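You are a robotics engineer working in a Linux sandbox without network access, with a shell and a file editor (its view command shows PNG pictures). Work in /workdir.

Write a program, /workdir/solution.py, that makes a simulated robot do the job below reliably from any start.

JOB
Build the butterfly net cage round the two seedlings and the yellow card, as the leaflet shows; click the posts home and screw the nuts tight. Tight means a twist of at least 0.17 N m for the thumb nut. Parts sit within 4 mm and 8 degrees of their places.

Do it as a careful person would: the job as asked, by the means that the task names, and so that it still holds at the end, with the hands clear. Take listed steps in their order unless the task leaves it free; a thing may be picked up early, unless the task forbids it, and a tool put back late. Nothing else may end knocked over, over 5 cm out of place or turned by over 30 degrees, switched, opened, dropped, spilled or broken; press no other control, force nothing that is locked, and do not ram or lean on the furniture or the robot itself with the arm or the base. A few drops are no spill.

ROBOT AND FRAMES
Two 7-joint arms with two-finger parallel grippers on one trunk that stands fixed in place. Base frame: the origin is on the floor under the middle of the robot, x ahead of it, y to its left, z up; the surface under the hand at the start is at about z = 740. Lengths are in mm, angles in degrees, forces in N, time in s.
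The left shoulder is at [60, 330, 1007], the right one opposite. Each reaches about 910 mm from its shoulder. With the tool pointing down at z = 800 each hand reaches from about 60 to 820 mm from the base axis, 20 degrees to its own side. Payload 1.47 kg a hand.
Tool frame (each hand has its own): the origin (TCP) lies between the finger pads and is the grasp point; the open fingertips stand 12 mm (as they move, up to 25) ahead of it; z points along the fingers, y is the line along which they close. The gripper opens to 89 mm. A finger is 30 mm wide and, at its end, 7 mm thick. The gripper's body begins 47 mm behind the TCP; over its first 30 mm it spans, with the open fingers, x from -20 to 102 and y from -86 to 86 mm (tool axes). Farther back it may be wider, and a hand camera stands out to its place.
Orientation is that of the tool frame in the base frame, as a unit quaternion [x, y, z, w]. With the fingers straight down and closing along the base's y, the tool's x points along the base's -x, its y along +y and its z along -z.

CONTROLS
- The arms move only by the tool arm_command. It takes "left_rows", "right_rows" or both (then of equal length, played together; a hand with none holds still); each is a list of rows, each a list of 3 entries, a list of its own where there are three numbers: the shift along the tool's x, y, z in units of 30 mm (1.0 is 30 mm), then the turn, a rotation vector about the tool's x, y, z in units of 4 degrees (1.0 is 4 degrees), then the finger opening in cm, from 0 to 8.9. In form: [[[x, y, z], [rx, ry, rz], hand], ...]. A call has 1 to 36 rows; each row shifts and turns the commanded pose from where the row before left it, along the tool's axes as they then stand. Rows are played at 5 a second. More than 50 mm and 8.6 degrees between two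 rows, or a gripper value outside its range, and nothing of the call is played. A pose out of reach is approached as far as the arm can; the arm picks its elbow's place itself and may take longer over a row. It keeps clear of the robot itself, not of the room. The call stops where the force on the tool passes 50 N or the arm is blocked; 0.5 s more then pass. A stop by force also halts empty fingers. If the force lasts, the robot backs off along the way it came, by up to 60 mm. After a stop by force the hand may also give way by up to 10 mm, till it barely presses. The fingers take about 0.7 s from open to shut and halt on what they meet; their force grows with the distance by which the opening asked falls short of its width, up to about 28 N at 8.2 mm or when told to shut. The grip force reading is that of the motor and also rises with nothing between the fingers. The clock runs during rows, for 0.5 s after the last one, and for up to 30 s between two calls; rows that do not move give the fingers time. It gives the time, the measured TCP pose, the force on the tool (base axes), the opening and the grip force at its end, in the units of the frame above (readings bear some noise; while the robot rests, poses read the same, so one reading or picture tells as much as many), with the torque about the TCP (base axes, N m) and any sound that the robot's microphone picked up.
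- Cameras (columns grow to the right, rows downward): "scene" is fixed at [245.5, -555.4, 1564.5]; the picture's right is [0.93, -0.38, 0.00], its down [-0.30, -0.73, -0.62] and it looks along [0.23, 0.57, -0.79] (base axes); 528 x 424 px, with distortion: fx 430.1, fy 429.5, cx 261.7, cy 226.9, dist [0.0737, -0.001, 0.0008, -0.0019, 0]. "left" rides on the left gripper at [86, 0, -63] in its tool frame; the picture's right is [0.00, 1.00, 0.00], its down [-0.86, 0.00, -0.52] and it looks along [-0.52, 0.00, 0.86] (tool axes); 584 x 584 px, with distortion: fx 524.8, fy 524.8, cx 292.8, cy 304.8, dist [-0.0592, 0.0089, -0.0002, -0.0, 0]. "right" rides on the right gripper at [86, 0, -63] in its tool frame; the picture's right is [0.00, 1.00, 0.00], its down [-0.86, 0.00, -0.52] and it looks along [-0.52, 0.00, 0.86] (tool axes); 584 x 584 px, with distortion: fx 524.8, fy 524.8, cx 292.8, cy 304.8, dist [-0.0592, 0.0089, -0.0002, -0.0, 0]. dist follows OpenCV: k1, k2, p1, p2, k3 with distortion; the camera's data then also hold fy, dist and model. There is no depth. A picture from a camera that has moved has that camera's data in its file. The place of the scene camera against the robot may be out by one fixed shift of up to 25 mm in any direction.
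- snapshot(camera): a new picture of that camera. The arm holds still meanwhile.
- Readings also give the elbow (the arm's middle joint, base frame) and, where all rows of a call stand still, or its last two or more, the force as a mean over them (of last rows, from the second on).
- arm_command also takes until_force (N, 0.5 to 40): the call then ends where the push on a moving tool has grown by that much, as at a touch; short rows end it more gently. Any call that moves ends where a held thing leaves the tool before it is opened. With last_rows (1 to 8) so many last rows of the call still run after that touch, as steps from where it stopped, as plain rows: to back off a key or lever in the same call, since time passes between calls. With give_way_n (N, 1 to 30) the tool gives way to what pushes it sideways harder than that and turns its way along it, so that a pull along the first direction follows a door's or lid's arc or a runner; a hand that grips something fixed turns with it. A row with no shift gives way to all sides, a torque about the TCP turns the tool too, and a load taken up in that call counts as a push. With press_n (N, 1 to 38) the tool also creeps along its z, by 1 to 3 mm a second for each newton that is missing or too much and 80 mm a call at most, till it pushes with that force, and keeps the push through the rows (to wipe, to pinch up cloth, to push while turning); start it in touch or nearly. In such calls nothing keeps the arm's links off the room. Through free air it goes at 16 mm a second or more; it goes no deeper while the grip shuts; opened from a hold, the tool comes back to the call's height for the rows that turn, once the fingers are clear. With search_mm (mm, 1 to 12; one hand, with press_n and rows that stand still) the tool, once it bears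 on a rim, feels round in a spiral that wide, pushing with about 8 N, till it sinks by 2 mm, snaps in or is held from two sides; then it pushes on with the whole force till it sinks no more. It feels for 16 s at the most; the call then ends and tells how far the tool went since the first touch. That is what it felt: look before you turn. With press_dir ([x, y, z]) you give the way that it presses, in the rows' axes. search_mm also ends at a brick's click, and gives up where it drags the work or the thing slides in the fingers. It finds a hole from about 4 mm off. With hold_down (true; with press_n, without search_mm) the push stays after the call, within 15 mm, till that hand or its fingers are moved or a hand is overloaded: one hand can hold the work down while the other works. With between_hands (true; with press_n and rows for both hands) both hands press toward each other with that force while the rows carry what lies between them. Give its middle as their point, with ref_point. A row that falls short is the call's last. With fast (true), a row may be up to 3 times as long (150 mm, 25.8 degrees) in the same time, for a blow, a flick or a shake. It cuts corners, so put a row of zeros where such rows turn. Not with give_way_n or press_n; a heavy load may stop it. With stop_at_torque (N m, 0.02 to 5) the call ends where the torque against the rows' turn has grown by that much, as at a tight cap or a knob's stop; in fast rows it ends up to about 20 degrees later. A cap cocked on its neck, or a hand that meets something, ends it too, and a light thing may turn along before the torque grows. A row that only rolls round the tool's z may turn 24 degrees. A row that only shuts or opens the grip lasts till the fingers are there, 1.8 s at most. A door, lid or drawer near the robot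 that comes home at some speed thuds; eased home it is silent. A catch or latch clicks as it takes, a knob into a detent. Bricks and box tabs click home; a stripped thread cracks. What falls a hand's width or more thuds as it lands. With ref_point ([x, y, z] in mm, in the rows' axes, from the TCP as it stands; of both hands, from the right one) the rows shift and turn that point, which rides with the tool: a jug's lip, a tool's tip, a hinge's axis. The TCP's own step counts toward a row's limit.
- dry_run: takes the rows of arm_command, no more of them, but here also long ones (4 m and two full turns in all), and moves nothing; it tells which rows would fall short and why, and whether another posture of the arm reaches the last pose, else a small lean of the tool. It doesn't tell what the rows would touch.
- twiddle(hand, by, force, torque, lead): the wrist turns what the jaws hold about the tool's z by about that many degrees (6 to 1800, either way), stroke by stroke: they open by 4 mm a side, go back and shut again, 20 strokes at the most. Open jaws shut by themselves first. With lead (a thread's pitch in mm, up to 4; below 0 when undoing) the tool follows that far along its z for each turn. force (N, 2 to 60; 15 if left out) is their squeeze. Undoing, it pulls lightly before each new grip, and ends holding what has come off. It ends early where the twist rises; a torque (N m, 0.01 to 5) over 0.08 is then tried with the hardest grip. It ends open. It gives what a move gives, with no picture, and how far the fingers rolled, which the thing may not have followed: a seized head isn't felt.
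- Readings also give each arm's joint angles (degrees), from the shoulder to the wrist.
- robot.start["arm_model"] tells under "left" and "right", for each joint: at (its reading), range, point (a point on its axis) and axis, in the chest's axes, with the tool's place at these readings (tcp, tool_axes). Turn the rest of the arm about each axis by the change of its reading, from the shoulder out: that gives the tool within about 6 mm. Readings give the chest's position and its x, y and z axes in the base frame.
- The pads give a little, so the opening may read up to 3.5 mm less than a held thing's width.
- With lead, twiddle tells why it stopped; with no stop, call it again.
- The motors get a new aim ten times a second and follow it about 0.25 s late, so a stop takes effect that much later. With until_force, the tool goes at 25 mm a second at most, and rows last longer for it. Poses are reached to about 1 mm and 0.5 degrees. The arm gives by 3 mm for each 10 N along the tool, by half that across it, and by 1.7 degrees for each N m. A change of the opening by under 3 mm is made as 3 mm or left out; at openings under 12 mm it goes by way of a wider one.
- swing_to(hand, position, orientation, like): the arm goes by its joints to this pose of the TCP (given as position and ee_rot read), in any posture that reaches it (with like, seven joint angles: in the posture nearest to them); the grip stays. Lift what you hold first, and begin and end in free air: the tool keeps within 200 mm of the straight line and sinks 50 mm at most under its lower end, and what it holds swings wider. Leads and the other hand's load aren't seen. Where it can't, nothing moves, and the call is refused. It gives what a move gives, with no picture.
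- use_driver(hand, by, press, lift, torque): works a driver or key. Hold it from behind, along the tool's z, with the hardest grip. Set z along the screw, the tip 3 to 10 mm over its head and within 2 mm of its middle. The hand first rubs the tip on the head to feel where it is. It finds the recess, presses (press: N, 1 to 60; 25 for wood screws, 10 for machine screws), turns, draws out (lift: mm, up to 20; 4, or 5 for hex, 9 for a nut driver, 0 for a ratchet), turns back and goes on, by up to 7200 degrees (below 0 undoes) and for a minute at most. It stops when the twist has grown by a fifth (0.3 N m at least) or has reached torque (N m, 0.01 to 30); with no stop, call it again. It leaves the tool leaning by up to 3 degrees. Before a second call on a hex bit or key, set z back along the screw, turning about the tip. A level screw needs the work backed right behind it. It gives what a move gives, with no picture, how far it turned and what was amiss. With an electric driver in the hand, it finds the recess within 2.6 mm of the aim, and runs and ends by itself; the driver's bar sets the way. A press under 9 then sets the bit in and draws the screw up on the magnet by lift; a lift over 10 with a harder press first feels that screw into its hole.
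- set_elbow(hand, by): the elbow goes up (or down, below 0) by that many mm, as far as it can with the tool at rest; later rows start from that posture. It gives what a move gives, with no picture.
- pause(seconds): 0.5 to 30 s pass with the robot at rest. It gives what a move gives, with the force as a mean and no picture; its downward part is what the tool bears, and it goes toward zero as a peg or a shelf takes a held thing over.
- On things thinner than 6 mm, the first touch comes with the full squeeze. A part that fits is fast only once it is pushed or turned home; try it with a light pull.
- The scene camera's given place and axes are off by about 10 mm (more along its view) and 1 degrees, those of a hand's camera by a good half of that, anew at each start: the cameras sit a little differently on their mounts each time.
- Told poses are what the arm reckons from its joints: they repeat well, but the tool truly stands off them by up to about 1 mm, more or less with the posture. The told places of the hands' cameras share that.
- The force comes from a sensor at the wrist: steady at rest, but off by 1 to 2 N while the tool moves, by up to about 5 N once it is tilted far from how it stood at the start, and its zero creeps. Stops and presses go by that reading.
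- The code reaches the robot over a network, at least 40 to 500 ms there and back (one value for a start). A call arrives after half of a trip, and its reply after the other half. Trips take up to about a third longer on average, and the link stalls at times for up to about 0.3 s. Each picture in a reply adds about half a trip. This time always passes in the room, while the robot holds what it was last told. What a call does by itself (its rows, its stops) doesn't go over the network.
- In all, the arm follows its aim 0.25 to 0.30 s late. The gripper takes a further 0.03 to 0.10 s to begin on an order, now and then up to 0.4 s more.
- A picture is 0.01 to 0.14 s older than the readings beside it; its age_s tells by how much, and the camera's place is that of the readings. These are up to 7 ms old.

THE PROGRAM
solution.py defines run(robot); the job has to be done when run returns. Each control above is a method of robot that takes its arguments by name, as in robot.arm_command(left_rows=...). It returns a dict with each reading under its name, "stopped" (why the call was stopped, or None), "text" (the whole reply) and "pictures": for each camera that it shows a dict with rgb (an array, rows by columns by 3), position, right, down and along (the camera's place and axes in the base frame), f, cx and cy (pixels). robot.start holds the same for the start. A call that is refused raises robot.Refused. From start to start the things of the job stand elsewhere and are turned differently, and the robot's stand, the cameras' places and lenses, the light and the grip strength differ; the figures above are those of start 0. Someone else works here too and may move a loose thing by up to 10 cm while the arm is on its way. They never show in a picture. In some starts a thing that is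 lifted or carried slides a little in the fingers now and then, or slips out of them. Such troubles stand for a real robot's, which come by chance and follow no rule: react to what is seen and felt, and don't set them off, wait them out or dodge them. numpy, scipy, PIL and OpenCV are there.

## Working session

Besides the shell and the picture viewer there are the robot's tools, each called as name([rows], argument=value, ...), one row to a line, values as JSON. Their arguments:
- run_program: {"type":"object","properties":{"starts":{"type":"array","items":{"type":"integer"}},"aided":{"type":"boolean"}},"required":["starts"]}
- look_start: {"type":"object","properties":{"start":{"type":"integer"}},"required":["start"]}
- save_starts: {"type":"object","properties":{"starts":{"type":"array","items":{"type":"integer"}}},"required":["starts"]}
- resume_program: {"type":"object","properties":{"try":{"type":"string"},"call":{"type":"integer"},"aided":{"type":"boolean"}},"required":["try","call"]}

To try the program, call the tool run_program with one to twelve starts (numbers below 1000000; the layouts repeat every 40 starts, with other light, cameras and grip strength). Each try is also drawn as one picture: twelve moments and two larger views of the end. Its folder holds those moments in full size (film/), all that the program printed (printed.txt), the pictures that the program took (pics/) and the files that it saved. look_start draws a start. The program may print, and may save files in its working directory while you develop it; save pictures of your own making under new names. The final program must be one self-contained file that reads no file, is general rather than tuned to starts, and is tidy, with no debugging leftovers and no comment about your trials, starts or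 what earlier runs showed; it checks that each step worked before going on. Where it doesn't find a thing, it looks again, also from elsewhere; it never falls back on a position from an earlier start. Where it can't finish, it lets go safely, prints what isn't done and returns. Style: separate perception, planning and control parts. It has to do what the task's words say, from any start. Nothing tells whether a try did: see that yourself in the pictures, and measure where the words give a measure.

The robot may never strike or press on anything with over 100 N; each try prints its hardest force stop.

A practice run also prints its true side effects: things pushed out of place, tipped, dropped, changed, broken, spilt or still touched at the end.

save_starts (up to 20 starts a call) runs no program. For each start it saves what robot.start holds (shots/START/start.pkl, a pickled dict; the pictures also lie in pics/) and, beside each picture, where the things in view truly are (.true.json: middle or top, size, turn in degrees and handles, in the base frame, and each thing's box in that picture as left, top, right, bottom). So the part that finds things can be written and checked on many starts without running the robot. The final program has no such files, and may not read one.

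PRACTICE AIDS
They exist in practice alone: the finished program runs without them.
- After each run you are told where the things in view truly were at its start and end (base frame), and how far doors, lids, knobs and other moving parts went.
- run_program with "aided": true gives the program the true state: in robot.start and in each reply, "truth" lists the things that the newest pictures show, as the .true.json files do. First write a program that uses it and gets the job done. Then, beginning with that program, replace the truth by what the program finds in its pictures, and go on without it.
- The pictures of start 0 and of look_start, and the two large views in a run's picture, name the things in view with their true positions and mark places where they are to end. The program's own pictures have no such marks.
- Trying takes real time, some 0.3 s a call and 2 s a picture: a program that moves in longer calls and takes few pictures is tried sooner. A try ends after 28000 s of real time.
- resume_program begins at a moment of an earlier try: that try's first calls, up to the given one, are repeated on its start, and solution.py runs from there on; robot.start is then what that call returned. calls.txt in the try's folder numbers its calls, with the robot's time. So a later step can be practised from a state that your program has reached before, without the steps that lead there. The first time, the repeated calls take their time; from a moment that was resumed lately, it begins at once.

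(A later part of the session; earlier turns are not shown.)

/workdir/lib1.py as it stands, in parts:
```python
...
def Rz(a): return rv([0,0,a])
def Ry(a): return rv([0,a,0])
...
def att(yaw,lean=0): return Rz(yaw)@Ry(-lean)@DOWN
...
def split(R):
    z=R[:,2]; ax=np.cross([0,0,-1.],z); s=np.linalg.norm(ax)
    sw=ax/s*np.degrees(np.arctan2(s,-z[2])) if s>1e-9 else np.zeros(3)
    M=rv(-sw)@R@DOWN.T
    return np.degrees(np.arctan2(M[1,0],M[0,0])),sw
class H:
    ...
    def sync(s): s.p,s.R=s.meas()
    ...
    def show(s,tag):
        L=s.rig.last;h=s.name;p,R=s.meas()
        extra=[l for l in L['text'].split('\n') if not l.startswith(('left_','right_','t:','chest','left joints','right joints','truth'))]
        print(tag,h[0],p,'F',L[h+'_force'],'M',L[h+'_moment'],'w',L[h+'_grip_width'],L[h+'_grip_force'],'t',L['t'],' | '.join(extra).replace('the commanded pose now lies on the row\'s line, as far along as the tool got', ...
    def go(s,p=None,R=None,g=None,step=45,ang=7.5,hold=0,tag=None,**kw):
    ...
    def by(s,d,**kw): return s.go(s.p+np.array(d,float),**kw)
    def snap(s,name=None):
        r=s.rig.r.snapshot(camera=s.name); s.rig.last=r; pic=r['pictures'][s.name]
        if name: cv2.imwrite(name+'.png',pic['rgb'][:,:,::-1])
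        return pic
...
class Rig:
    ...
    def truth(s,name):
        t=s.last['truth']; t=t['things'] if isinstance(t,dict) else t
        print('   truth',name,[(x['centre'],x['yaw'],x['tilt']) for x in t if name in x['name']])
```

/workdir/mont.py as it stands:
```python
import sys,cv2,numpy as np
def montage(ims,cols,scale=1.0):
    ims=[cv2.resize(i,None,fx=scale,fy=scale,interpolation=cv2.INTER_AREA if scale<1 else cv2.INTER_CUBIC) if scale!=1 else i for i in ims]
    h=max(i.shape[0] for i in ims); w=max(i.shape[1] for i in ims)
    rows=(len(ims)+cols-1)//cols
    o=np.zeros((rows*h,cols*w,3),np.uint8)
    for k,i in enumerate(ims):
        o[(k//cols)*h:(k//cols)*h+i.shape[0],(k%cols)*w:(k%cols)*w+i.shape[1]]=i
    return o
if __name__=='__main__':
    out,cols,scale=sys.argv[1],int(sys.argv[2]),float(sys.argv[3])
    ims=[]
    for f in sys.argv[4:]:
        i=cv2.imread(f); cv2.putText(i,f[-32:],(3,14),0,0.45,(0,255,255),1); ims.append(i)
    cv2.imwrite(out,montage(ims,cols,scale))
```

```bash
cd /workdir; R=runs/011_start0; head -18 $R/printed.txt | cut -c1-200; sed -n '192,206p' $R/calls.txt | tr '\n' ';'; python3 mont.py v/m.png 4 0.8 runs/010_start0/r{1,2}.png $R/r{1,3}.png $R/n{0,1,2,3}.png
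```

```text
hover l [509.3 -21.4 925.2] F [0.0, -0.2, -0.1] M [0.03, 0.01, -0.02] w 0.0 22.9 t 366.1 
   truth roof [([578.0, 255.0, 771.0], -90.0, 0)]
in l [509.7 -20.7 895.3] F [0.0, -0.5, 0.2] M [0.07, 0.0, -0.01] w 0.0 22.8 t 371.0 
   truth roof [([578.0, 255.0, 771.0], -90.0, 0)]
   truth roof [([578.0, 255.0, 771.0], -90.0, 0)]
   truth base [([510.0, -18.0, 759.0], -91.0, 0)]
at nut l [341.8 187.8 779.8] F [0.0, -0.6, 0.1] M [0.08, 0.01, 0.0] w 50.0 0.0 t 379.6 
shut l [341.9 187.8 779.9] F [0.1, -0.4, 0.1] M [0.05, 0.03, -0.01] w 24.8 28.2 t 381.1 
hover l [452.1  77.8 919.2] F [-0.1, -0.3, 0.0] M [0.05, 0.0, -0.01] w 24.8 27.9 t 385.8 
   truth nut [([441.0, 370.0, 757.0], -46.0, 0), ([394.0, 393.0, 757.0], -23.0, 0), ([452.0, 78.0, 897.0], 1.0, 0)]
in l [452.6  77.3 911. ] F [-0.5, -0.2, 0.7] M [0.05, -0.02, -0.01] w 24.8 27.7 t 388.8 stopped in row 11 (left hand): felt; 
   truth nut [([441.0, 370.0, 757.0], -46.0, 0), ([394.0, 393.0, 757.0], -23.0, 0), ([453.0, 78.0, 889.0], 1.0, 0)]
press l [451.8  78.2 905.8] F [-1.0, 0.0, 1.5] M [0.07, 0.03, 0.0] w 24.8 27.9 t 390.9 
   truth nut [([441.0, 370.0, 757.0], -46.0, 0), ([394.0, 393.0, 757.0], -23.0, 0), ([452.0, 78.0, 884.0], 1.0, 0)]
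turn l [451.6  77.7 905. ] F [0.1, -0.1, 0.5] M [0.05, 0.02, -0.03] w 24.8 28.2 t 392.2 stopped in row 3 (left hand): the torque grew by the amount asked; the commanded pose is now the measured one
123.28207310773993 [150.0, -200.0]
turn l [451.2  77.5 904.9] F [-3.7, 1.7, 5.2] M [0.07, 0.09, 0.01] w 24.8 27.9 t 393.3 
82.86754140129949 [110.0, -240.0]
192 344.6 s arm_command;193 347.9 s arm_command;194 348.1 s snapshot;195 350.2 s arm_command;196 352.9 s arm_command;197 355.4 s arm_command;198 355.6 s snapshot;199 357.0 s arm_command;200 358.6 s arm_command;201 359.9 s arm_command;202 362.8 s arm_command;203 364.8 s arm_command;204 366.1 s arm_command;205 366.2 s snapshot;206 371.0 s arm_command;
```

View /workdir/v/m.png

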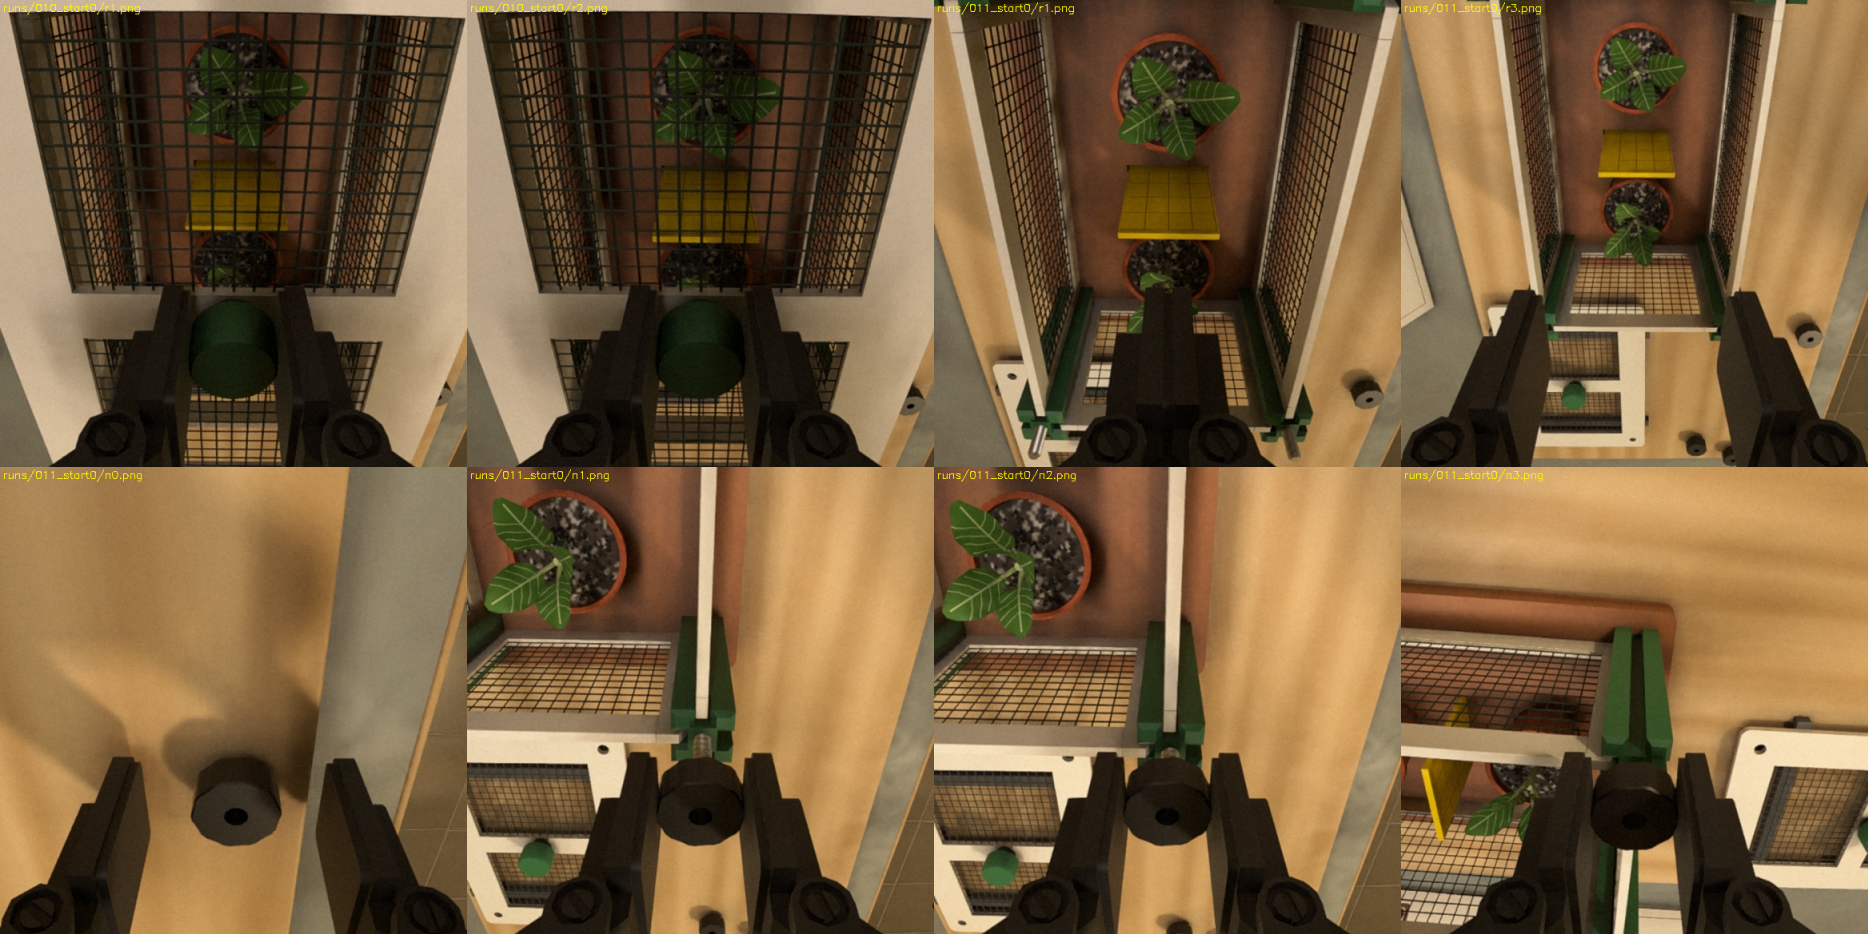

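```bash
cd /workdir; ls runs/011_start0/film runs/011_start0/pics | tr '\n' ' '; paste <(sed -n '120,135p' runs/010_start0/calls.txt) <(sed -n '120,135p' runs/011_start0/calls.txt); paste <(sed -n '190,204p' runs/010_start0/calls.txt) <(sed -n '190,204p' runs/011_start0/calls.txt); python3 mont.py v/m.png 3 1 runs/011_start0/pics/000_*.png
```

```text
runs/011_start0/film: 00_214s.png 01_226s.png 02_255s.png 03_268s.png 04_283s.png 05_315s.png 06_332s.png 07_371s.png 08_391s.png 09_423s.png 10_479s.png 11_479s.png  runs/011_start0/pics: 247_left.json 247_left.png 250_left.json 250_left.png 253_left.json 253_left.png 257_left.json 257_left.png 262_left.json 262_left.png 264_left.json 264_left.png 271_left.json 271_left.png 274_left.json 274_left.png 277_left.json 277_left.png 280_left.json 280_left.png 120 213.2 s arm_command	120 213.2 s arm_command
121 214.4 s arm_command	121 214.4 s arm_command
122 214.5 s snapshot	122 214.5 s snapshot
123 216.1 s arm_command	123 216.1 s arm_command
124 218.6 s arm_command	124 218.6 s arm_command
125 221.8 s arm_command	125 221.8 s arm_command
126 224.7 s arm_command	126 224.7 s arm_command
127 225.8 s arm_command	127 225.8 s arm_command
128 226.6 s arm_command	128 226.6 s arm_command
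129 229.9 s arm_command	129 229.9 s arm_command
130 230.1 s snapshot	130 230.1 s snapshot
131 231.1 s arm_command	131 231.1 s arm_command
132 234.2 s arm_command	132 234.2 s arm_command
133 235.5 s arm_command	133 235.5 s arm_command
134 237.2 s arm_command	134 237.2 s arm_command
135 238.2 s arm_command	135 238.2 s arm_command
190 338.3 s arm_command	190 342.4 s arm_command
191 339.4 s arm_command	191 343.5 s arm_command
192 340.4 s arm_command	192 344.6 s arm_command
193 343.7 s arm_command	193 347.9 s arm_command
194 343.9 s snapshot	194 348.1 s snapshot
195 346.1 s arm_command	195 350.2 s arm_command
196 348.6 s arm_command	196 352.9 s arm_command
197 351.9 s arm_command	197 355.4 s arm_command
198 352.0 s snapshot	198 355.6 s snapshot
199 353.4 s arm_command	199 357.0 s arm_command
200 354.9 s arm_command	200 358.6 s arm_command
201 356.2 s arm_command	201 359.9 s arm_command
202 358.3 s arm_command	202 362.8 s arm_command
203 359.5 s arm_command	203 364.8 s arm_command
204 359.7 s snapshot	204 366.1 s arm_command[ WARN:0@0.007] global loadsave.cpp:275 findDecoder imread_('runs/011_start0/pics/000_*.png'): can't open/read file: check file path/integrity
Traceback (most recent call last):
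  File "/workdir/mont.py", line 15, in <module>
    cv2.imwrite(out,montage(ims,cols,scale))
                    ~~~~~~~^^^^^^^^^^^^^^^^
  File "/workdir/mont.py", line 4, in montage
    h=max(i.shape[0] for i in ims); w=max(i.shape[1] for i in ims)
  File "/workdir/mont.py", line 4, in <genexpr>
    h=max(i.shape[0] for i in ims); w=max(i.shape[1] for i in ims)
          ^^^^^^^
AttributeError: 'NoneType' object has no attribute 'shape'
```

View /workdir/runs/011_start0/film.png

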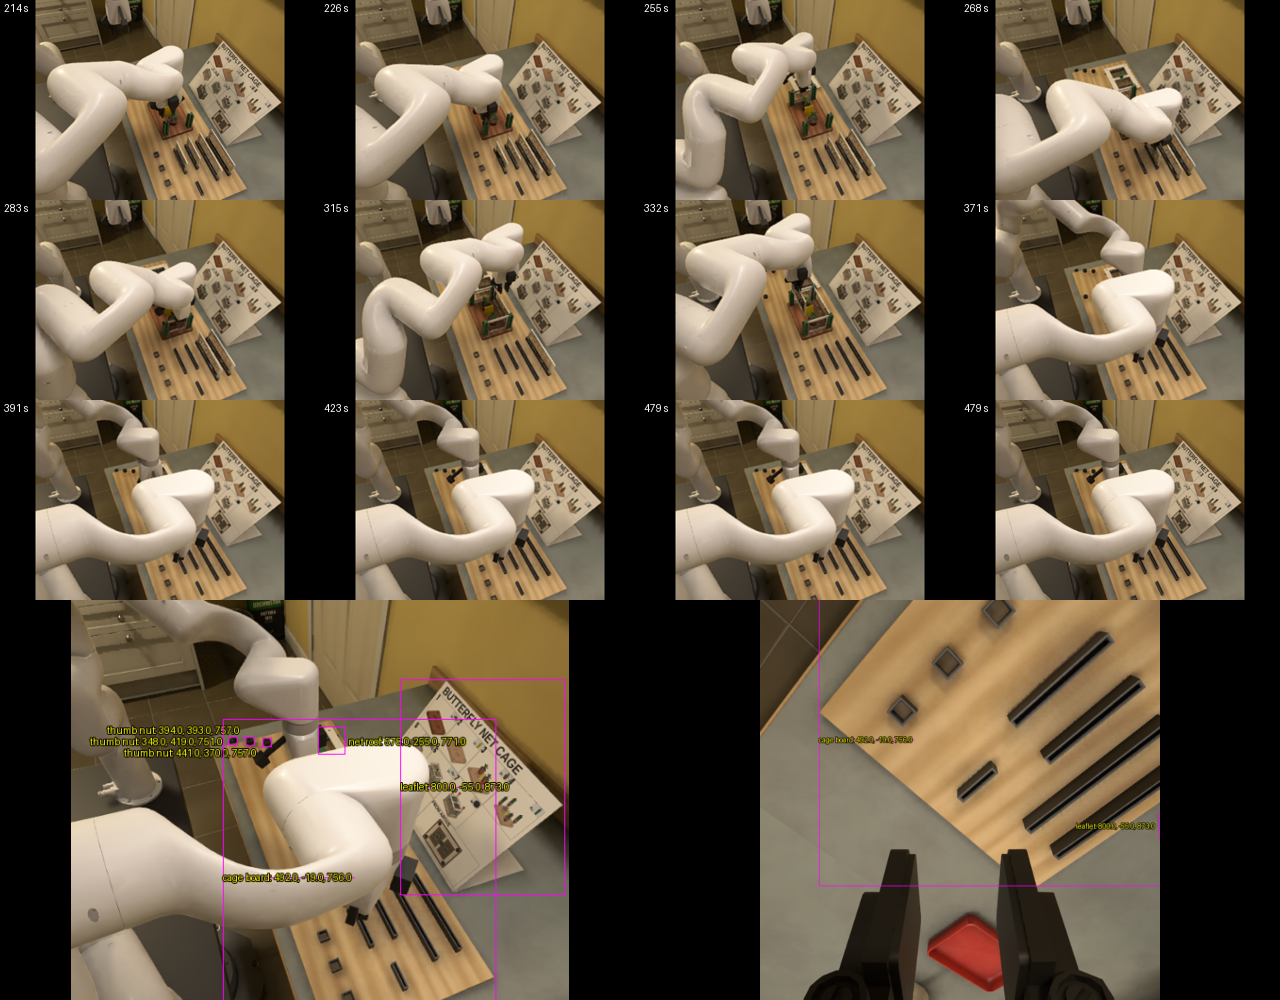

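```bash
cd /workdir; sed -i 's/if np.linalg.norm(L\[s.name+._force.\])<3 and (np.linalg.norm(p-s.p)>2.5 or np.linalg.norm(vec(R@s.R.T))>0.6):/if hold and np.linalg.norm(L[s.name+"_force"])<3 and (np.linalg.norm(p-s.p)>2.5 or np.linalg.norm(vec(R@s.R.T))>0.6):/' lib1.py; cat >> lib1.py <<'E'
def things(g,name):
    t=g.last['truth']; t=t['things'] if isinstance(t,dict) else t
    return [x for x in t if name in x['name']]
def base(g):
    P=np.array([x['centre'][:2] for x in things(g,'post')]); c=P.mean(0); d=P-c
    n=np.sign(d)*[60,95]; a=np.degrees(np.arctan2(np.sum(n[:,0]*d[:,1]-n[:,1]*d[:,0]),np.sum(n*d)))
    print('   base',len(P),c,round(a,2)); return np.array([*c,0]),a
E
cat lib1.py > solution.py; cat >> solution.py <<'E'
def run(robot):
    g=Rig(robot); L,R=g.L,g.R
    R.snap(); c,a=base(g)
    R.go([400,-330,1060],att(-45))
    L.go([578,255,950],att(90),g=50,hold=2,tag='a'); L.go([578,255,793],step=20,hold=1,tag='at knob'); L.snap('r0');g.truth('roof')
    L.go(g=0,tag='shut'); L.by([0,0,30],step=8,tag='lift'); L.by([0,0,130]); L.go(c+[0,0,953],att(90+a)); L.go(c+[0,0,925],hold=2,tag='hover'); L.snap('r1'); g.truth('roof')
    L.by([0,0,-30],step=1.5,until_force=4,tag='in'); L.snap('r2'); g.truth('roof')
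    if L.p[2]>906:
        L.go(hold=2,press_n=5,search_mm=4,tag='search')
    L.go(g=50); L.by([0,0,100]); L.snap('r3'); g.truth('roof'); g.truth('base')
    L.go([341.5,187.5,1000],att(90),g=50,hold=2); L.go([341.5,187.5,830],hold=2); L.go([341.5,187.5,779],step=20,hold=2,tag='at nut')
    L.go(g=0,tag='shut'); L.by([0,0,270]); 
    L.go([400,60,1080],att(180,-45),hold=2)
    R.go([380,-200,1060],att(-180)); R.go([380,-200,1060],att(-270)); R.go([400,-150,1020],att(-270,40))
    L.go([400,60,1080],att(270,45),hold=2); R.snap('under')
    L.go([400,60,1080],att(270,85),hold=2); R.snap('under2')
    R.go([400,-330,1060],att(-270));L.go([400,60,1080],att(270))
    t=c+Rz(a)@[-60,95,0]
    L.go(t+[0,0,1000],att(300));L.go(t+[0,0,950],hold=2); L.go(t+[0,0,919],hold=2,tag='hover'); L.snap('n1'); g.truth('nut')
    L.by([0,0,-25],step=1,until_force=3,tag='in'); L.snap('n2'); g.truth('nut')
    L.go(hold=6,press_n=4,give_way_n=1,tag='press'); g.truth('nut')
    for k in range(9):
        g.last=robot.arm_command(left_rows=[[[0,0,0],[0,0,5],0]]*13,press_n=3,give_way_n=2,stop_at_torque=0.1); L.sync(); L.show('turn'); print('  ',split(L.R),g.last["left joints allow a turn about the tool's z of"])
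        if g.last['stopped']: break
        L.go(g=36); 
        g.last=robot.arm_command(left_rows=[[[0,0,0],[0,0,-5],3.6]]*13); L.sync(); L.show('back')
        L.go(g=0)
        if k%2==0: L.snap(); g.truth('nut'); g.truth('base')
    for k in range(8):
        g.last=robot.arm_command(left_rows=[[[0,0,0],[0,0,0.5],0]]*2); L.sync(); L.show('tight'); print('  ',split(L.R)[0])
    L.snap(); g.truth('nut'); g.truth('base')
E
```

```text
(no output)
```

resume_program(try="runs/010_start0", call=194, aided=true)

```text
start 0: the program ran to its end; ended at 456 s after 62 calls; force stops 0; side effects: cage roof is still touched; cage nut3 is still touched; picture: runs/012_start0/film.png
truly, at the start (base frame, mm): yellow pest card middle [489.0, -385.0, 789.0], turned -90.0 degrees; cauliflower seedling middle [439.0, 170.0, 794.0], turned -90.0 degrees; cauliflower seedling middle [370.0, 54.0, 794.0], turned 178.0 degrees; long net panel middle [629.0, -290.0, 799.0], turned -90.0 degrees; long net panel middle [574.0, -290.0, 799.0], turned -90.0 degrees; short net panel middle [519.0, -255.0, 799.0], turned -90.0 degrees; short net panel middle [464.0, -255.0, 799.0], turned -90.0 degrees; net roof middle [579.0, 255.0, 771.0], turned -90.0 degrees; corner post middle [379.0, -190.0, 814.0], turned -90.0 degrees; corner post middle [379.0, -255.0, 814.0], turned -90.0 degrees; corner post middle [379.0, -320.0, 814.0], turned -90.0 degrees; corner post middle [379.0, -385.0, 814.0], turned -90.0 degrees; thumb nut middle [348.0, 418.0, 751.0], turned -13.0 degrees; thumb nut middle [394.0, 392.0, 757.0], turned -23.0 degrees; thumb nut middle [342.0, 187.0, 757.0], turned 1.0 degrees; cage base middle [514.0, -20.0, 759.0], turned -90.0 degrees
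truly, at the end (base frame, mm): yellow pest card middle [505.0, -11.0, 794.0], turned -1.0 degrees; cauliflower seedling middle [505.0, 33.0, 799.0], turned -91.0 degrees; cauliflower seedling middle [504.0, -61.0, 799.0], turned 177.0 degrees; long net panel middle [446.0, -13.0, 817.0], turned -91.0 degrees; long net panel middle [564.0, -14.0, 817.0], turned -91.0 degrees; short net panel middle [503.0, -108.0, 817.0], turned -1.0 degrees; short net panel middle [506.0, 82.0, 817.0], turned -1.0 degrees; net roof middle [505.0, -14.0, 881.0], turned -91.0 degrees; corner post middle [564.0, -110.0, 820.0], turned -91.0 degrees; corner post middle [566.0, 80.0, 820.0], turned -91.0 degrees; corner post middle [446.0, 82.0, 820.0], turned -91.0 degrees; corner post middle [444.0, -108.0, 820.0], turned -91.0 degrees; thumb nut middle [441.0, 370.0, 757.0], turned -46.0 degrees; thumb nut middle [348.0, 419.0, 752.0], turned -12.0 degrees; thumb nut middle [394.0, 393.0, 757.0], turned -23.0 degrees; thumb nut middle [446.0, 82.0, 881.0], turned -121.0 degrees
2.6] F [-3.2, 0.4, 3.3] M [0.06, 0.03, 0.02] w 24.8 27.4 t 417.1 
   (np.float64(39.87809583361903), array([0.06864847, 0.14680916, 0.        ])) [110.0, -280.0]
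back l [450.2  79.9 901.4] F [0.1, -0.2, 0.1] M [0.04, 0.03, -0.02] w 36.0 0.0 t 421.9 
   truth nut [([441.0, 370.0, 757.0], -46.0, 0), ([348.0, 419.0, 752.0], -12.0, 60), ([394.0, 393.0, 757.0], -23.0, 0), ([449.0, 80.0, 883.0], -49.0, 0)]
   truth base []
turn l [447.8  80.6 900.1] F [-1.0, 0.7, 2.8] M [0.09, -0.01, -0.01] w 24.4 27.8 t 427.8 
   (np.float64(39.98578795973976), array([ 0.03916821, -0.10765531,  0.        ])) [110.0, -280.0]
back l [447.2  81.2 899.5] F [-0.1, -0.6, 0.1] M [0.08, 0.0, -0.01] w 36.0 0.0 t 432.1 
turn l [445.2  80.2 898.5] F [-4.0, 0.7, 4.8] M [0.0, 0.02, 0.02] w 22.8 27.6 t 436.5 
   (np.float64(39.77033022771088), array([-0.15596846,  0.43120693,  0.        ])) [110.0, -280.0]
back l [447.   80.6 897.7] F [-0.1, -0.5, 0.2] M [0.07, 0.0, -0.01] w 36.0 0.1 t 441.3 
   truth nut [([441.0, 370.0, 757.0], -46.0, 0), ([348.0, 419.0, 752.0], -12.0, 60), ([394.0, 393.0, 757.0], -23.0, 0), ([447.0, 81.0, 881.0], 152.0, 0)]
   truth base []
turn l [446.1  82.1 897.1] F [0.0, 0.2, 0.3] M [0.09, 0.09, 0.01] w 24.0 27.3 t 447.1 stopped in row 13 (left hand): the torque grew by the amount asked; the commanded pose is now the measured one
   (np.float64(63.18498312587366), array([-0.39033859, -0.2400674 , -0.        ])) [90.0, -250.0]
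tight l [446.3  82.  897.3] F [0.1, -0.4, 0.2] M [0.06, 0.01, 0.03] w 24.0 27.6 t 448.2 
   59.333430413892906
tight l [446.2  82.  897.2] F [-0.1, -0.4, 0.1] M [0.04, -0.02, 0.02] w 24.0 27.8 t 449.3 
   55.53842538050441
tight l [446.3  82.  897.2] F [0.0, -0.3, 0.2] M [0.05, 0.0, 0.03] w 24.0 27.3 t 450.4 
   51.335750336180816
tight l [446.2  82.1 897.1] F [-0.1, -0.4, 0.3] M [0.08, -0.02, 0.04] w 24.0 27.7 t 451.5 
   47.28500331266155
tight l [446.2  82.1 897. ] F [0.1, -0.5, 0.4] M [0.09, 0.0, 0.04] w 23.6 28.1 t 452.6 
   43.43258094154466
tight l [446.2  82.1 897. ] F [0.2, -0.4, 0.2] M [0.07, 0.02, 0.02] w 23.6 27.7 t 453.6 
   39.40790317278972
tight l [446.2  82.1 896.9] F [0.0, -0.7, 0.3] M [0.12, -0.01, 0.02] w 23.6 28.2 t 454.7 
   35.528646755860585
tight l [446.3  82.1 897.2] F [-0.2, -0.3, 0.2] M [0.02, -0.01, -0.01] w 23.6 28.0 t 455.8 
   31.103449794268062
   truth nut [([441.0, 370.0, 757.0], -46.0, 0), ([348.0, 419.0, 752.0], -12.0, 60), ([394.0, 393.0, 757.0], -23.0, 0), ([446.0, 82.0, 881.0], -121.0, 0)]
   truth base []
```

```bash
cd /workdir; R=runs/012_start0; head -30 $R/printed.txt | cut -c1-220;  python3 mont.py v/m.png 4 0.8 $R/{r3,under,under2,n1}.png
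```

```text
   base 4 [510.  -18.5] -1.27
a l [577.8 256.3 949.9] F [0.0, -0.3, 0.2] M [0.05, 0.0, -0.01] w 49.6 0.0 t 350.6 
at knob l [577.4 255.5 793.9] F [0.0, -0.3, 0.0] M [0.04, 0.01, -0.01] w 49.6 0.1 t 353.1 
   truth roof [([578.0, 255.0, 771.0], -90.0, 0)]
shut l [577.3 255.5 793.9] F [-0.2, -0.3, 0.2] M [0.11, -0.09, 0.0] w 24.8 28.2 t 354.6 
lift l [577.  256.2 823.2] F [-0.3, -0.4, -0.8] M [0.06, -0.03, -0.01] w 24.8 28.2 t 356.1 
hover l [509.5 -17.2 925.2] F [-0.2, -0.6, -0.4] M [0.09, -0.02, -0.01] w 24.8 28.3 t 360.9 
   truth roof [([510.0, -18.0, 902.0], -92.0, 0)]
in l [509.7 -17.6 903.9] F [-0.1, -0.5, 0.1] M [0.11, 0.02, 0.0] w 24.8 27.7 t 365.3 stopped in row 18 (left hand): felt; 
   truth roof [([510.0, -18.0, 881.0], -92.0, 0)]
   truth roof [([510.0, -18.0, 881.0], -92.0, 0)]
   truth base [([510.0, -19.0, 759.0], -91.0, 0)]
at nut l [340.2 187.1 779.4] F [0.0, -0.6, 0.2] M [0.09, 0.01, -0.01] w 49.6 0.0 t 374.2 
shut l [340.3 187.2 779.4] F [-0.2, -0.4, 0.3] M [0.06, -0.02, 0.0] w 24.8 27.7 t 375.3 
hover l [450.8  77.9 918.7] F [0.0, -0.5, 0.1] M [0.08, 0.01, -0.01] w 24.8 27.9 t 407.7 
   truth nut [([441.0, 370.0, 757.0], -46.0, 0), ([348.0, 419.0, 752.0], -12.0, 60), ([394.0, 393.0, 757.0], -23.0, 0), ([451.0, 77.0, 897.0], -149.0, 1)]
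in l [451.2  78.2 905.7] F [-1.2, -0.7, -0.3] M [0.1, -0.05, 0.01] w 24.8 27.5 t 411.5 stopped in row 15 (left hand): felt; 
   truth nut [([441.0, 370.0, 757.0], -46.0, 0), ([348.0, 419.0, 752.0], -12.0, 60), ([394.0, 393.0, 757.0], -23.0, 0), ([452.0, 78.0, 884.0], -149.0, 0)]
press l [450.2  79.3 903.8] F [1.0, -1.2, 8.5] M [-0.18, 0.01, -0.01] w 24.8 28.7 t 413.8 
   truth nut [([441.0, 370.0, 757.0], -46.0, 0), ([348.0, 419.0, 752.0], -12.0, 60), ([394.0, 393.0, 757.0], -23.0, 0), ([451.0, 78.0, 883.0], -149.0, 0)]
turn l [448.3  79.5 902.6] F [-3.2, 0.4, 3.3] M [0.06, 0.03, 0.02] w 24.8 27.4 t 417.1 
   (np.float64(39.87809583361903), array([0.06864847, 0.14680916, 0.        ])) [110.0, -280.0]
back l [450.2  79.9 901.4] F [0.1, -0.2, 0.1] M [0.04, 0.03, -0.02] w 36.0 0.0 t 421.9 
   truth nut [([441.0, 370.0, 757.0], -46.0, 0), ([348.0, 419.0, 752.0], -12.0, 60), ([394.0, 393.0, 757.0], -23.0, 0), ([449.0, 80.0, 883.0], -49.0, 0)]
   truth base []
turn l [447.8  80.6 900.1] F [-1.0, 0.7, 2.8] M [0.09, -0.01, -0.01] w 24.4 27.8 t 427.8 
   (np.float64(39.98578795973976), array([ 0.03916821, -0.10765531,  0.        ])) [110.0, -280.0]
back l [447.2  81.2 899.5] F [-0.1, -0.6, 0.1] M [0.08, 0.0, -0.01] w 36.0 0.0 t 432.1 
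turn l [445.2  80.2 898.5] F [-4.0, 0.7, 4.8] M [0.0, 0.02, 0.02] w 22.8 27.6 t 436.5 
   (np.float64(39.77033022771088), array([-0.15596846,  0.43120693,  0.        ])) [110.0, -280.0]
```

View /workdir/v/m.png

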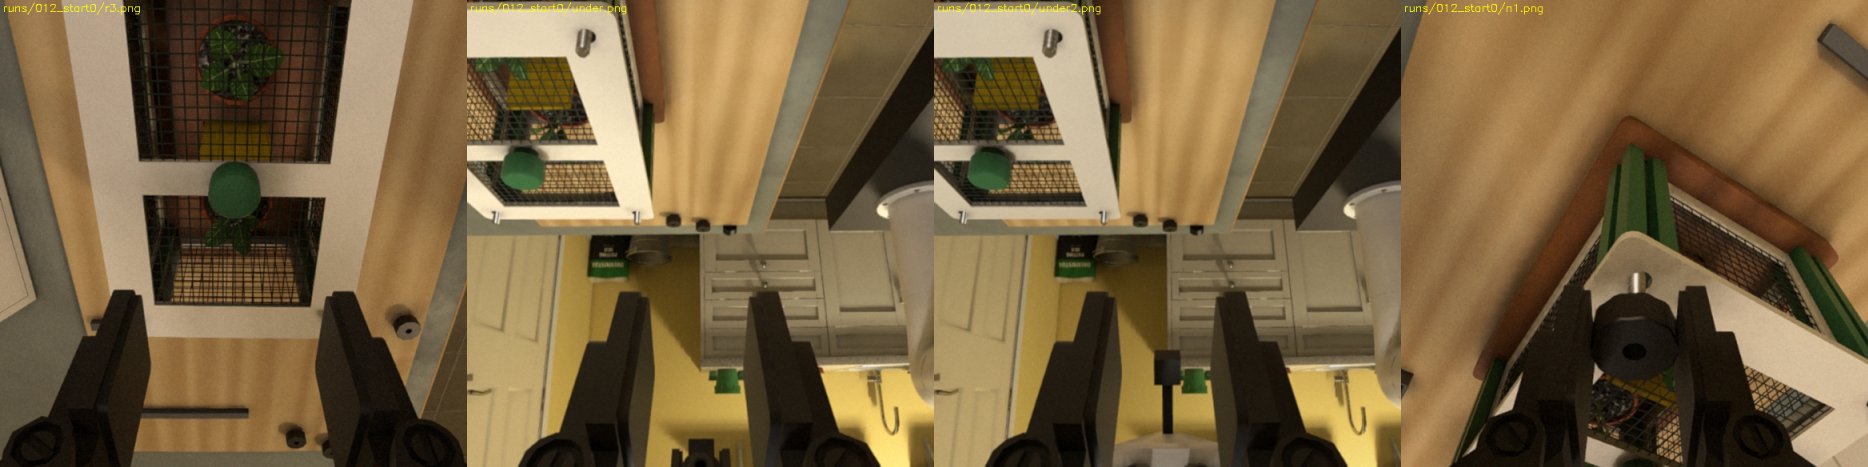

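```bash
cd /workdir; cat > reach.py <<'E'
from lib1 import *
def W(side,p,R):
    z=R[:,2]; F=np.array(p)-247*z-[60,330*side,1007.3]; a=F@z; b=np.sqrt(F@F-a*a)
    return np.hypot(a,b-76)
def best(side,pts,yaws,lim=640,offs=(0,),fw=(0,)):
    for lean in range(0,81,5):
      for o in offs:
       for e in fw:
        for sg in (1,-1):
            ok=[]
            for (p,yw) in pts:
                ok.append(min(W(side,np.array(p)+Rz(y)@[o*s,0,0],Ry(-e)@att(y,lean*sg)) for y in yw for s in (1,))<lim)
            if all(ok): return '%3d o%d'%(lean*sg,o)+(' e%d'%e if e else '')
    return ' no'
for bx in (614,664):
  for by in (-70,-20,30,80,130):
    print('base',bx,by)
    for side in (-1,1):
        n='RL'[side>0]
        s=' %s pick: '%n
        s+='card'+best(side,[((bx-25,by-365,860),(90,270))],0)
        s+=' posts'+','.join(best(side,[((bx-135,by-170-65*k,880),(0,90,180,270))],0) for k in range(4))
        s+=' short'+','.join(best(side,[((bx+d,by-235,880),(90,270))],0) for d in (-50,5))
        s+=' long'+','.join(best(side,[((bx+d,by-270,870),(90,270))],0,offs=(0,-40,40),fw=(0,)) for d in (60,115))+'/'+best(side,[((bx+115,by-270,870),(90,270))],0,fw=(3,))
        print(s)
        s=' %s place: '%n
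        s+='card'+best(side,[((bx,by,860),(0,180))],0)
        s+=' posts'+','.join(best(side,[((bx+a,by+b,885),(0,90,180,270))],0) for a in (-60,60) for b in (-95,95))
        s+=' short'+','.join(best(side,[((bx,by+d,985),(0,180))],0) for d in (-95,95))
        s+=' long'+','.join(best(side,[((bx+d,by,985),(90,270))],0,offs=(0,-40,40)) for d in (-60,60))
        s+=' nuts'+','.join(best(side,[((bx+a,by+b,915),range(0,360,15))],0,lim=644) for a in (-60,60) for b in (-95,95))
        print(s)
E
python3 reach.py | sed 's/ o0//g'
```

```text
base 614 -70
 R pick: card  0 posts  0,  0,  0,  0 short  0,  0 long  0,  0/  0 e3
 R place: card  0 posts  0,  0,  0,  5 short  0,  0 long  0,  0 nuts  0,  0,  0,  5
 L pick: card no posts  5, 20, 35, 60 short 35, 60 long no, no/ no
 L place: card  0 posts  0,  0, 30,  0 short 20,  0 long  0, 20 o-40 nuts  0,  0, 20,  0
base 614 -20
 R pick: card  0 posts  0,  0,  0,  0 short  0,  0 long  0,  0/  0 e3
 R place: card  0 posts  0,  0,  0, 10 short  0,  5 long  0,  0 o-40 nuts  0,  0,  0, 10
 L pick: card no posts  0,  5, 20, 40 short 25, 40 long no, no/ no
 L place: card  0 posts  0,  0, 20,  0 short 10,  0 long  0, 10 o-40 nuts  0,  0, 15,  0
base 614 30
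 R pick: card  0 posts  0,  0,  0,  0 short  0,  0 long  0,  0/  0 e3
 R place: card  0 posts  0,  0,  0, 20 short  0, 15 long  0, 10 o-40 nuts  0,  0,  0, 15
 L pick: card 60 posts  0,  0, 10, 25 short 10, 25 long 45 o-40, no/ no
 L place: card  0 posts  0,  0, 10,  0 short  5,  0 long  0,  0 o-40 nuts  0,  0, 10,  0
base 614 80
 R pick: card  0 posts  0,  0,  0,  0 short  0,  0 long  0,  0/  0 e3
 R place: card  0 posts  0,  5,  0, 30 short  0, 25 long  0, 20 o-40 nuts  0,  5,  0, 25
 L pick: card 40 posts  0,  0,  0, 15 short  0, 15 long 30 o-40, no/ no
 L place: card  0 posts  0,  0,  5,  0 short  0,  0 long  0,  0 nuts  0,  0,  5,  0
base 614 130
 R pick: card  0 posts  0,  0,  0,  0 short  0,  0 long  0,  0/  0 e3
 R place: card  5 posts  0, 15,  5, 50 short  0, 35 long  0, 30 o-40 nuts  0, 10,  5, 30
 L pick: card 25 posts  0,  0,  0,  0 short  0,  5 long 20 o-40, 50 o-40/ 60 e3
 L place: card  0 posts  0,  0,  0,  0 short  0,  0 long  0,  0 nuts  0,  0,  0,  0
base 664 -70
 R pick: card  0 posts  0,  0,  0,  0 short  0,  0 long  0, no/  0 e3
 R place: card  0 posts  0,  0,  0, 15 short  0, 10 long  0, 20 o-40 nuts  0,  0,  0, 15
 L pick: card no posts 10, 30, 50, no short 55, no long no, no/ no
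 L place: card  5 posts 10,  0, 45, 10 short 35,  5 long  0, 40 o-40 nuts 10,  0, 35, 10
base 664 -20
 R pick: card  0 posts  0,  0,  0,  0 short  0,  0 long  0, no/  5 e3
 R place: card  0 posts  0,  0,  0, 25 short  0, 15 long  0, 25 o-40 nuts  0,  0,  0, 20
 L pick: card no posts  0, 15, 30, 55 short 40, 75 long no, no/ no
 L place: card  0 posts  0,  0, 30,  5 short 20,  0 long  0, 35 o-40 nuts  5,  0, 25,  5
base 664 30
 R pick: card  0 posts  0,  0,  0,  0 short  0,  0 long  0, no/ 10 e3
 R place: card  0 posts  0,  5,  5, 30 short  0, 25 long  0, 35 o-40 nuts  0,  5,  5, 25
 L pick: card no posts  0,  5, 20, 35 short 25, 45 long no, no/ no
 L place: card  0 posts  0,  0, 20,  0 short 15,  0 long  0, 25 o-40 nuts  0,  0, 20,  0
base 664 80
 R pick: card  0 posts  0,  0,  0,  0 short  0,  0 long  0, no/ 20 e3
 R place: card 10 posts  0, 15, 10, 45 short  5, 35 long  0 o-40, 45 o-40 nuts  0, 10, 10, 35
 L pick: card 65 posts  0,  0, 10, 25 short 15, 30 long 75 o-40, no/ no
 L place: card  0 posts  0,  0, 15,  0 short  5,  0 long  0, 15 o-40 nuts  0,  0, 15,  0
base 664 130
 R pick: card  0 posts  0,  0,  0,  0 short  0,  0 long  0, no/ 30 e3
 R place: card 15 posts  0, 25, 15, no short 10, 50 long  5 o-40, 55 o-40 nuts  0, 20, 15, 45
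 L pick: card 40 posts  0,  0,  0, 10 short  0, 20 long 45 o-40, no/ no
 L place: card  0 posts  0,  0, 10,  0 short  0,  0 long  0, 10 o-40 nuts  0,  0, 10,  0
```

```bash
cd /workdir; cat lib1.py > solution.py; cat >> solution.py <<'E'
def run(robot):
    g=Rig(robot); L,R=g.L,g.R
    L.go([400,400,1100],att(90))
    R.go([470,-20,900],att(-180,-31),hold=5)
    ref=None
    for i,d in enumerate([(0,0,0)]+[(0,.25,0)]*7+[(0,-.25,0)]*7+[(.25,0,0)]*6):
        R.by(d,hold=1); pic=R.snap(); im=cv2.cvtColor(pic['rgb'],cv2.COLOR_RGB2GRAY).astype(np.float32)[150:430,100:480]
        if ref is None: ref=im; p0=R.p.copy(); c0=pic['position'].copy(); a0=pic['along'].copy()
        w=np.eye(2,3,dtype=np.float32)
        _,w=cv2.findTransformECC(ref,im,w,cv2.MOTION_TRANSLATION,(3,100,1e-6))
        h=pic['position'][2]-768
        print(np.round(R.p-p0,2)[:2],'told',np.round(pic['position']-c0+h*(pic['along']-a0),2)[:2],'seen',np.round(w[::-1,2]*h/pic['f'],2))
    r=robot.dry_run(right_rows=[[[0,0,-3],[0,0,0],8.9],[[20,0,0],[0,0,0],8.9],[[-20,0,0],[0,0,0],8.9],[[0,0,0],[0,0,40],8.9],[[0,0,0],[0,0,20],8.9]])
    print({k:v for k,v in r.items() if k!='truth'})
    r=robot.dry_run(right_rows=[[[0,0,-3],[0,0,0],8.9]])
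    print({k:v for k,v in r.items() if k!='truth'})
E
```

```text
(no output)
```

run_program(starts=[0], aided=true)

```text
start 0: the program ran to its end; ended at 39 s after 46 calls; force stops 0; side effects: none; picture: runs/013_start0/film.png
truly, at the start (base frame, mm): yellow pest card middle [489.0, -385.0, 789.0], turned -90.0 degrees; cauliflower seedling middle [439.0, 170.0, 794.0], turned -90.0 degrees; cauliflower seedling middle [370.0, 54.0, 794.0], turned 178.0 degrees; long net panel middle [629.0, -290.0, 799.0], turned -90.0 degrees; long net panel middle [574.0, -290.0, 799.0], turned -90.0 degrees; short net panel middle [519.0, -255.0, 799.0], turned -90.0 degrees; short net panel middle [464.0, -255.0, 799.0], turned -90.0 degrees; net roof middle [579.0, 255.0, 771.0], turned -90.0 degrees; corner post middle [379.0, -190.0, 814.0], turned -90.0 degrees; corner post middle [379.0, -255.0, 814.0], turned -90.0 degrees; corner post middle [379.0, -320.0, 814.0], turned -90.0 degrees; corner post middle [379.0, -385.0, 814.0], turned -90.0 degrees; thumb nut middle [348.0, 418.0, 751.0], turned -13.0 degrees; thumb nut middle [394.0, 392.0, 757.0], turned -23.0 degrees; thumb nut middle [342.0, 187.0, 757.0], turned 1.0 degrees; cage base middle [514.0, -20.0, 759.0], turned -90.0 degrees
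truly, at the end (base frame, mm): yellow pest card middle [489.0, -385.0, 789.0], turned -90.0 degrees; cauliflower seedling middle [439.0, 170.0, 794.0], turned -90.0 degrees; cauliflower seedling middle [370.0, 54.0, 794.0], turned 178.0 degrees; long net panel middle [629.0, -290.0, 799.0], turned -90.0 degrees; long net panel middle [574.0, -290.0, 799.0], turned -90.0 degrees; short net panel middle [519.0, -255.0, 799.0], turned -90.0 degrees; short net panel middle [464.0, -255.0, 799.0], turned -90.0 degrees; net roof middle [579.0, 255.0, 771.0], turned -90.0 degrees; corner post middle [379.0, -190.0, 814.0], turned -90.0 degrees; corner post middle [379.0, -255.0, 814.0], turned -90.0 degrees; corner post middle [379.0, -320.0, 814.0], turned -90.0 degrees; corner post middle [379.0, -385.0, 814.0], turned -90.0 degrees; cage base middle [514.0, -20.0, 759.0], turned -90.0 degrees; cage board middle [494.0, -20.0, 756.0], turned -90.0 degrees; leaflet middle [800.0, -55.0, 873.0], turned -92.0 degrees
[0. 0.] told [0. 0.] seen [0. 0.]
[0.   0.25] told [0. 0.] seen [0.01 0.  ]
[0.  0.5] told [0. 0.] seen [0.01 0.01]
[0.   0.75] told [0.52 1.1 ] seen [0.43 0.99]
[0. 1.] told [0.55 1.12] seen [0.43 0.97]
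[0.   1.25] told [0.52 1.12] seen [0.44 0.95]
[0.  1.5] told [0.52 1.12] seen [0.43 0.96]
[0.   1.75] told [0.52 1.12] seen [0.43 0.95]
[0.  1.5] told [0.55 1.12] seen [0.43 0.95]
[0.   1.25] told [0.52 1.12] seen [0.44 0.95]
[0. 1.] told [0.52 1.12] seen [0.43 0.95]
[0.   0.75] told [0.52 1.12] seen [0.43 0.95]
[0.  0.5] told [0.52 1.12] seen [0.42 0.95]
[0.   0.25] told [ 0.1  -0.02] seen [ 0.02 -0.01]
[0. 0.] told [ 0.2  -0.05] seen [0.04 0.01]
[0.25 0.  ] told [ 0.2  -0.05] seen [0.04 0.  ]
[0.5 0. ] told [ 0.2  -0.02] seen [0.03 0.02]
[0.75 0.  ] told [ 0.2  -0.02] seen [0.03 0.02]
[1. 0.] told [ 1.29 -0.42] seen [ 0.99 -0.38]
[1.25 0.  ] told [ 1.29 -0.4 ] seen [ 0.98 -0.38]
[1.5 0. ] told [ 1.29 -0.4 ] seen [ 0.99 -0.37]
{'stopped': None, 'text': 'right hand would fall short: row 2, 3, 5 (row 2: the arm is stretched; short by 243.0 mm and 0.0 degrees; another posture of the arm reaches the last pose)', 'right hand would fall short': 'row 2, 3, 5 (row 2: the arm is stretched; short by 243.0 mm and 0.0 degrees; another posture of the arm reaches the last pose)', 'pictures': {}}
{'stopped': None, 'text': 'every row is in reach', 'every row is in reach': '', 'pictures': {}}
```

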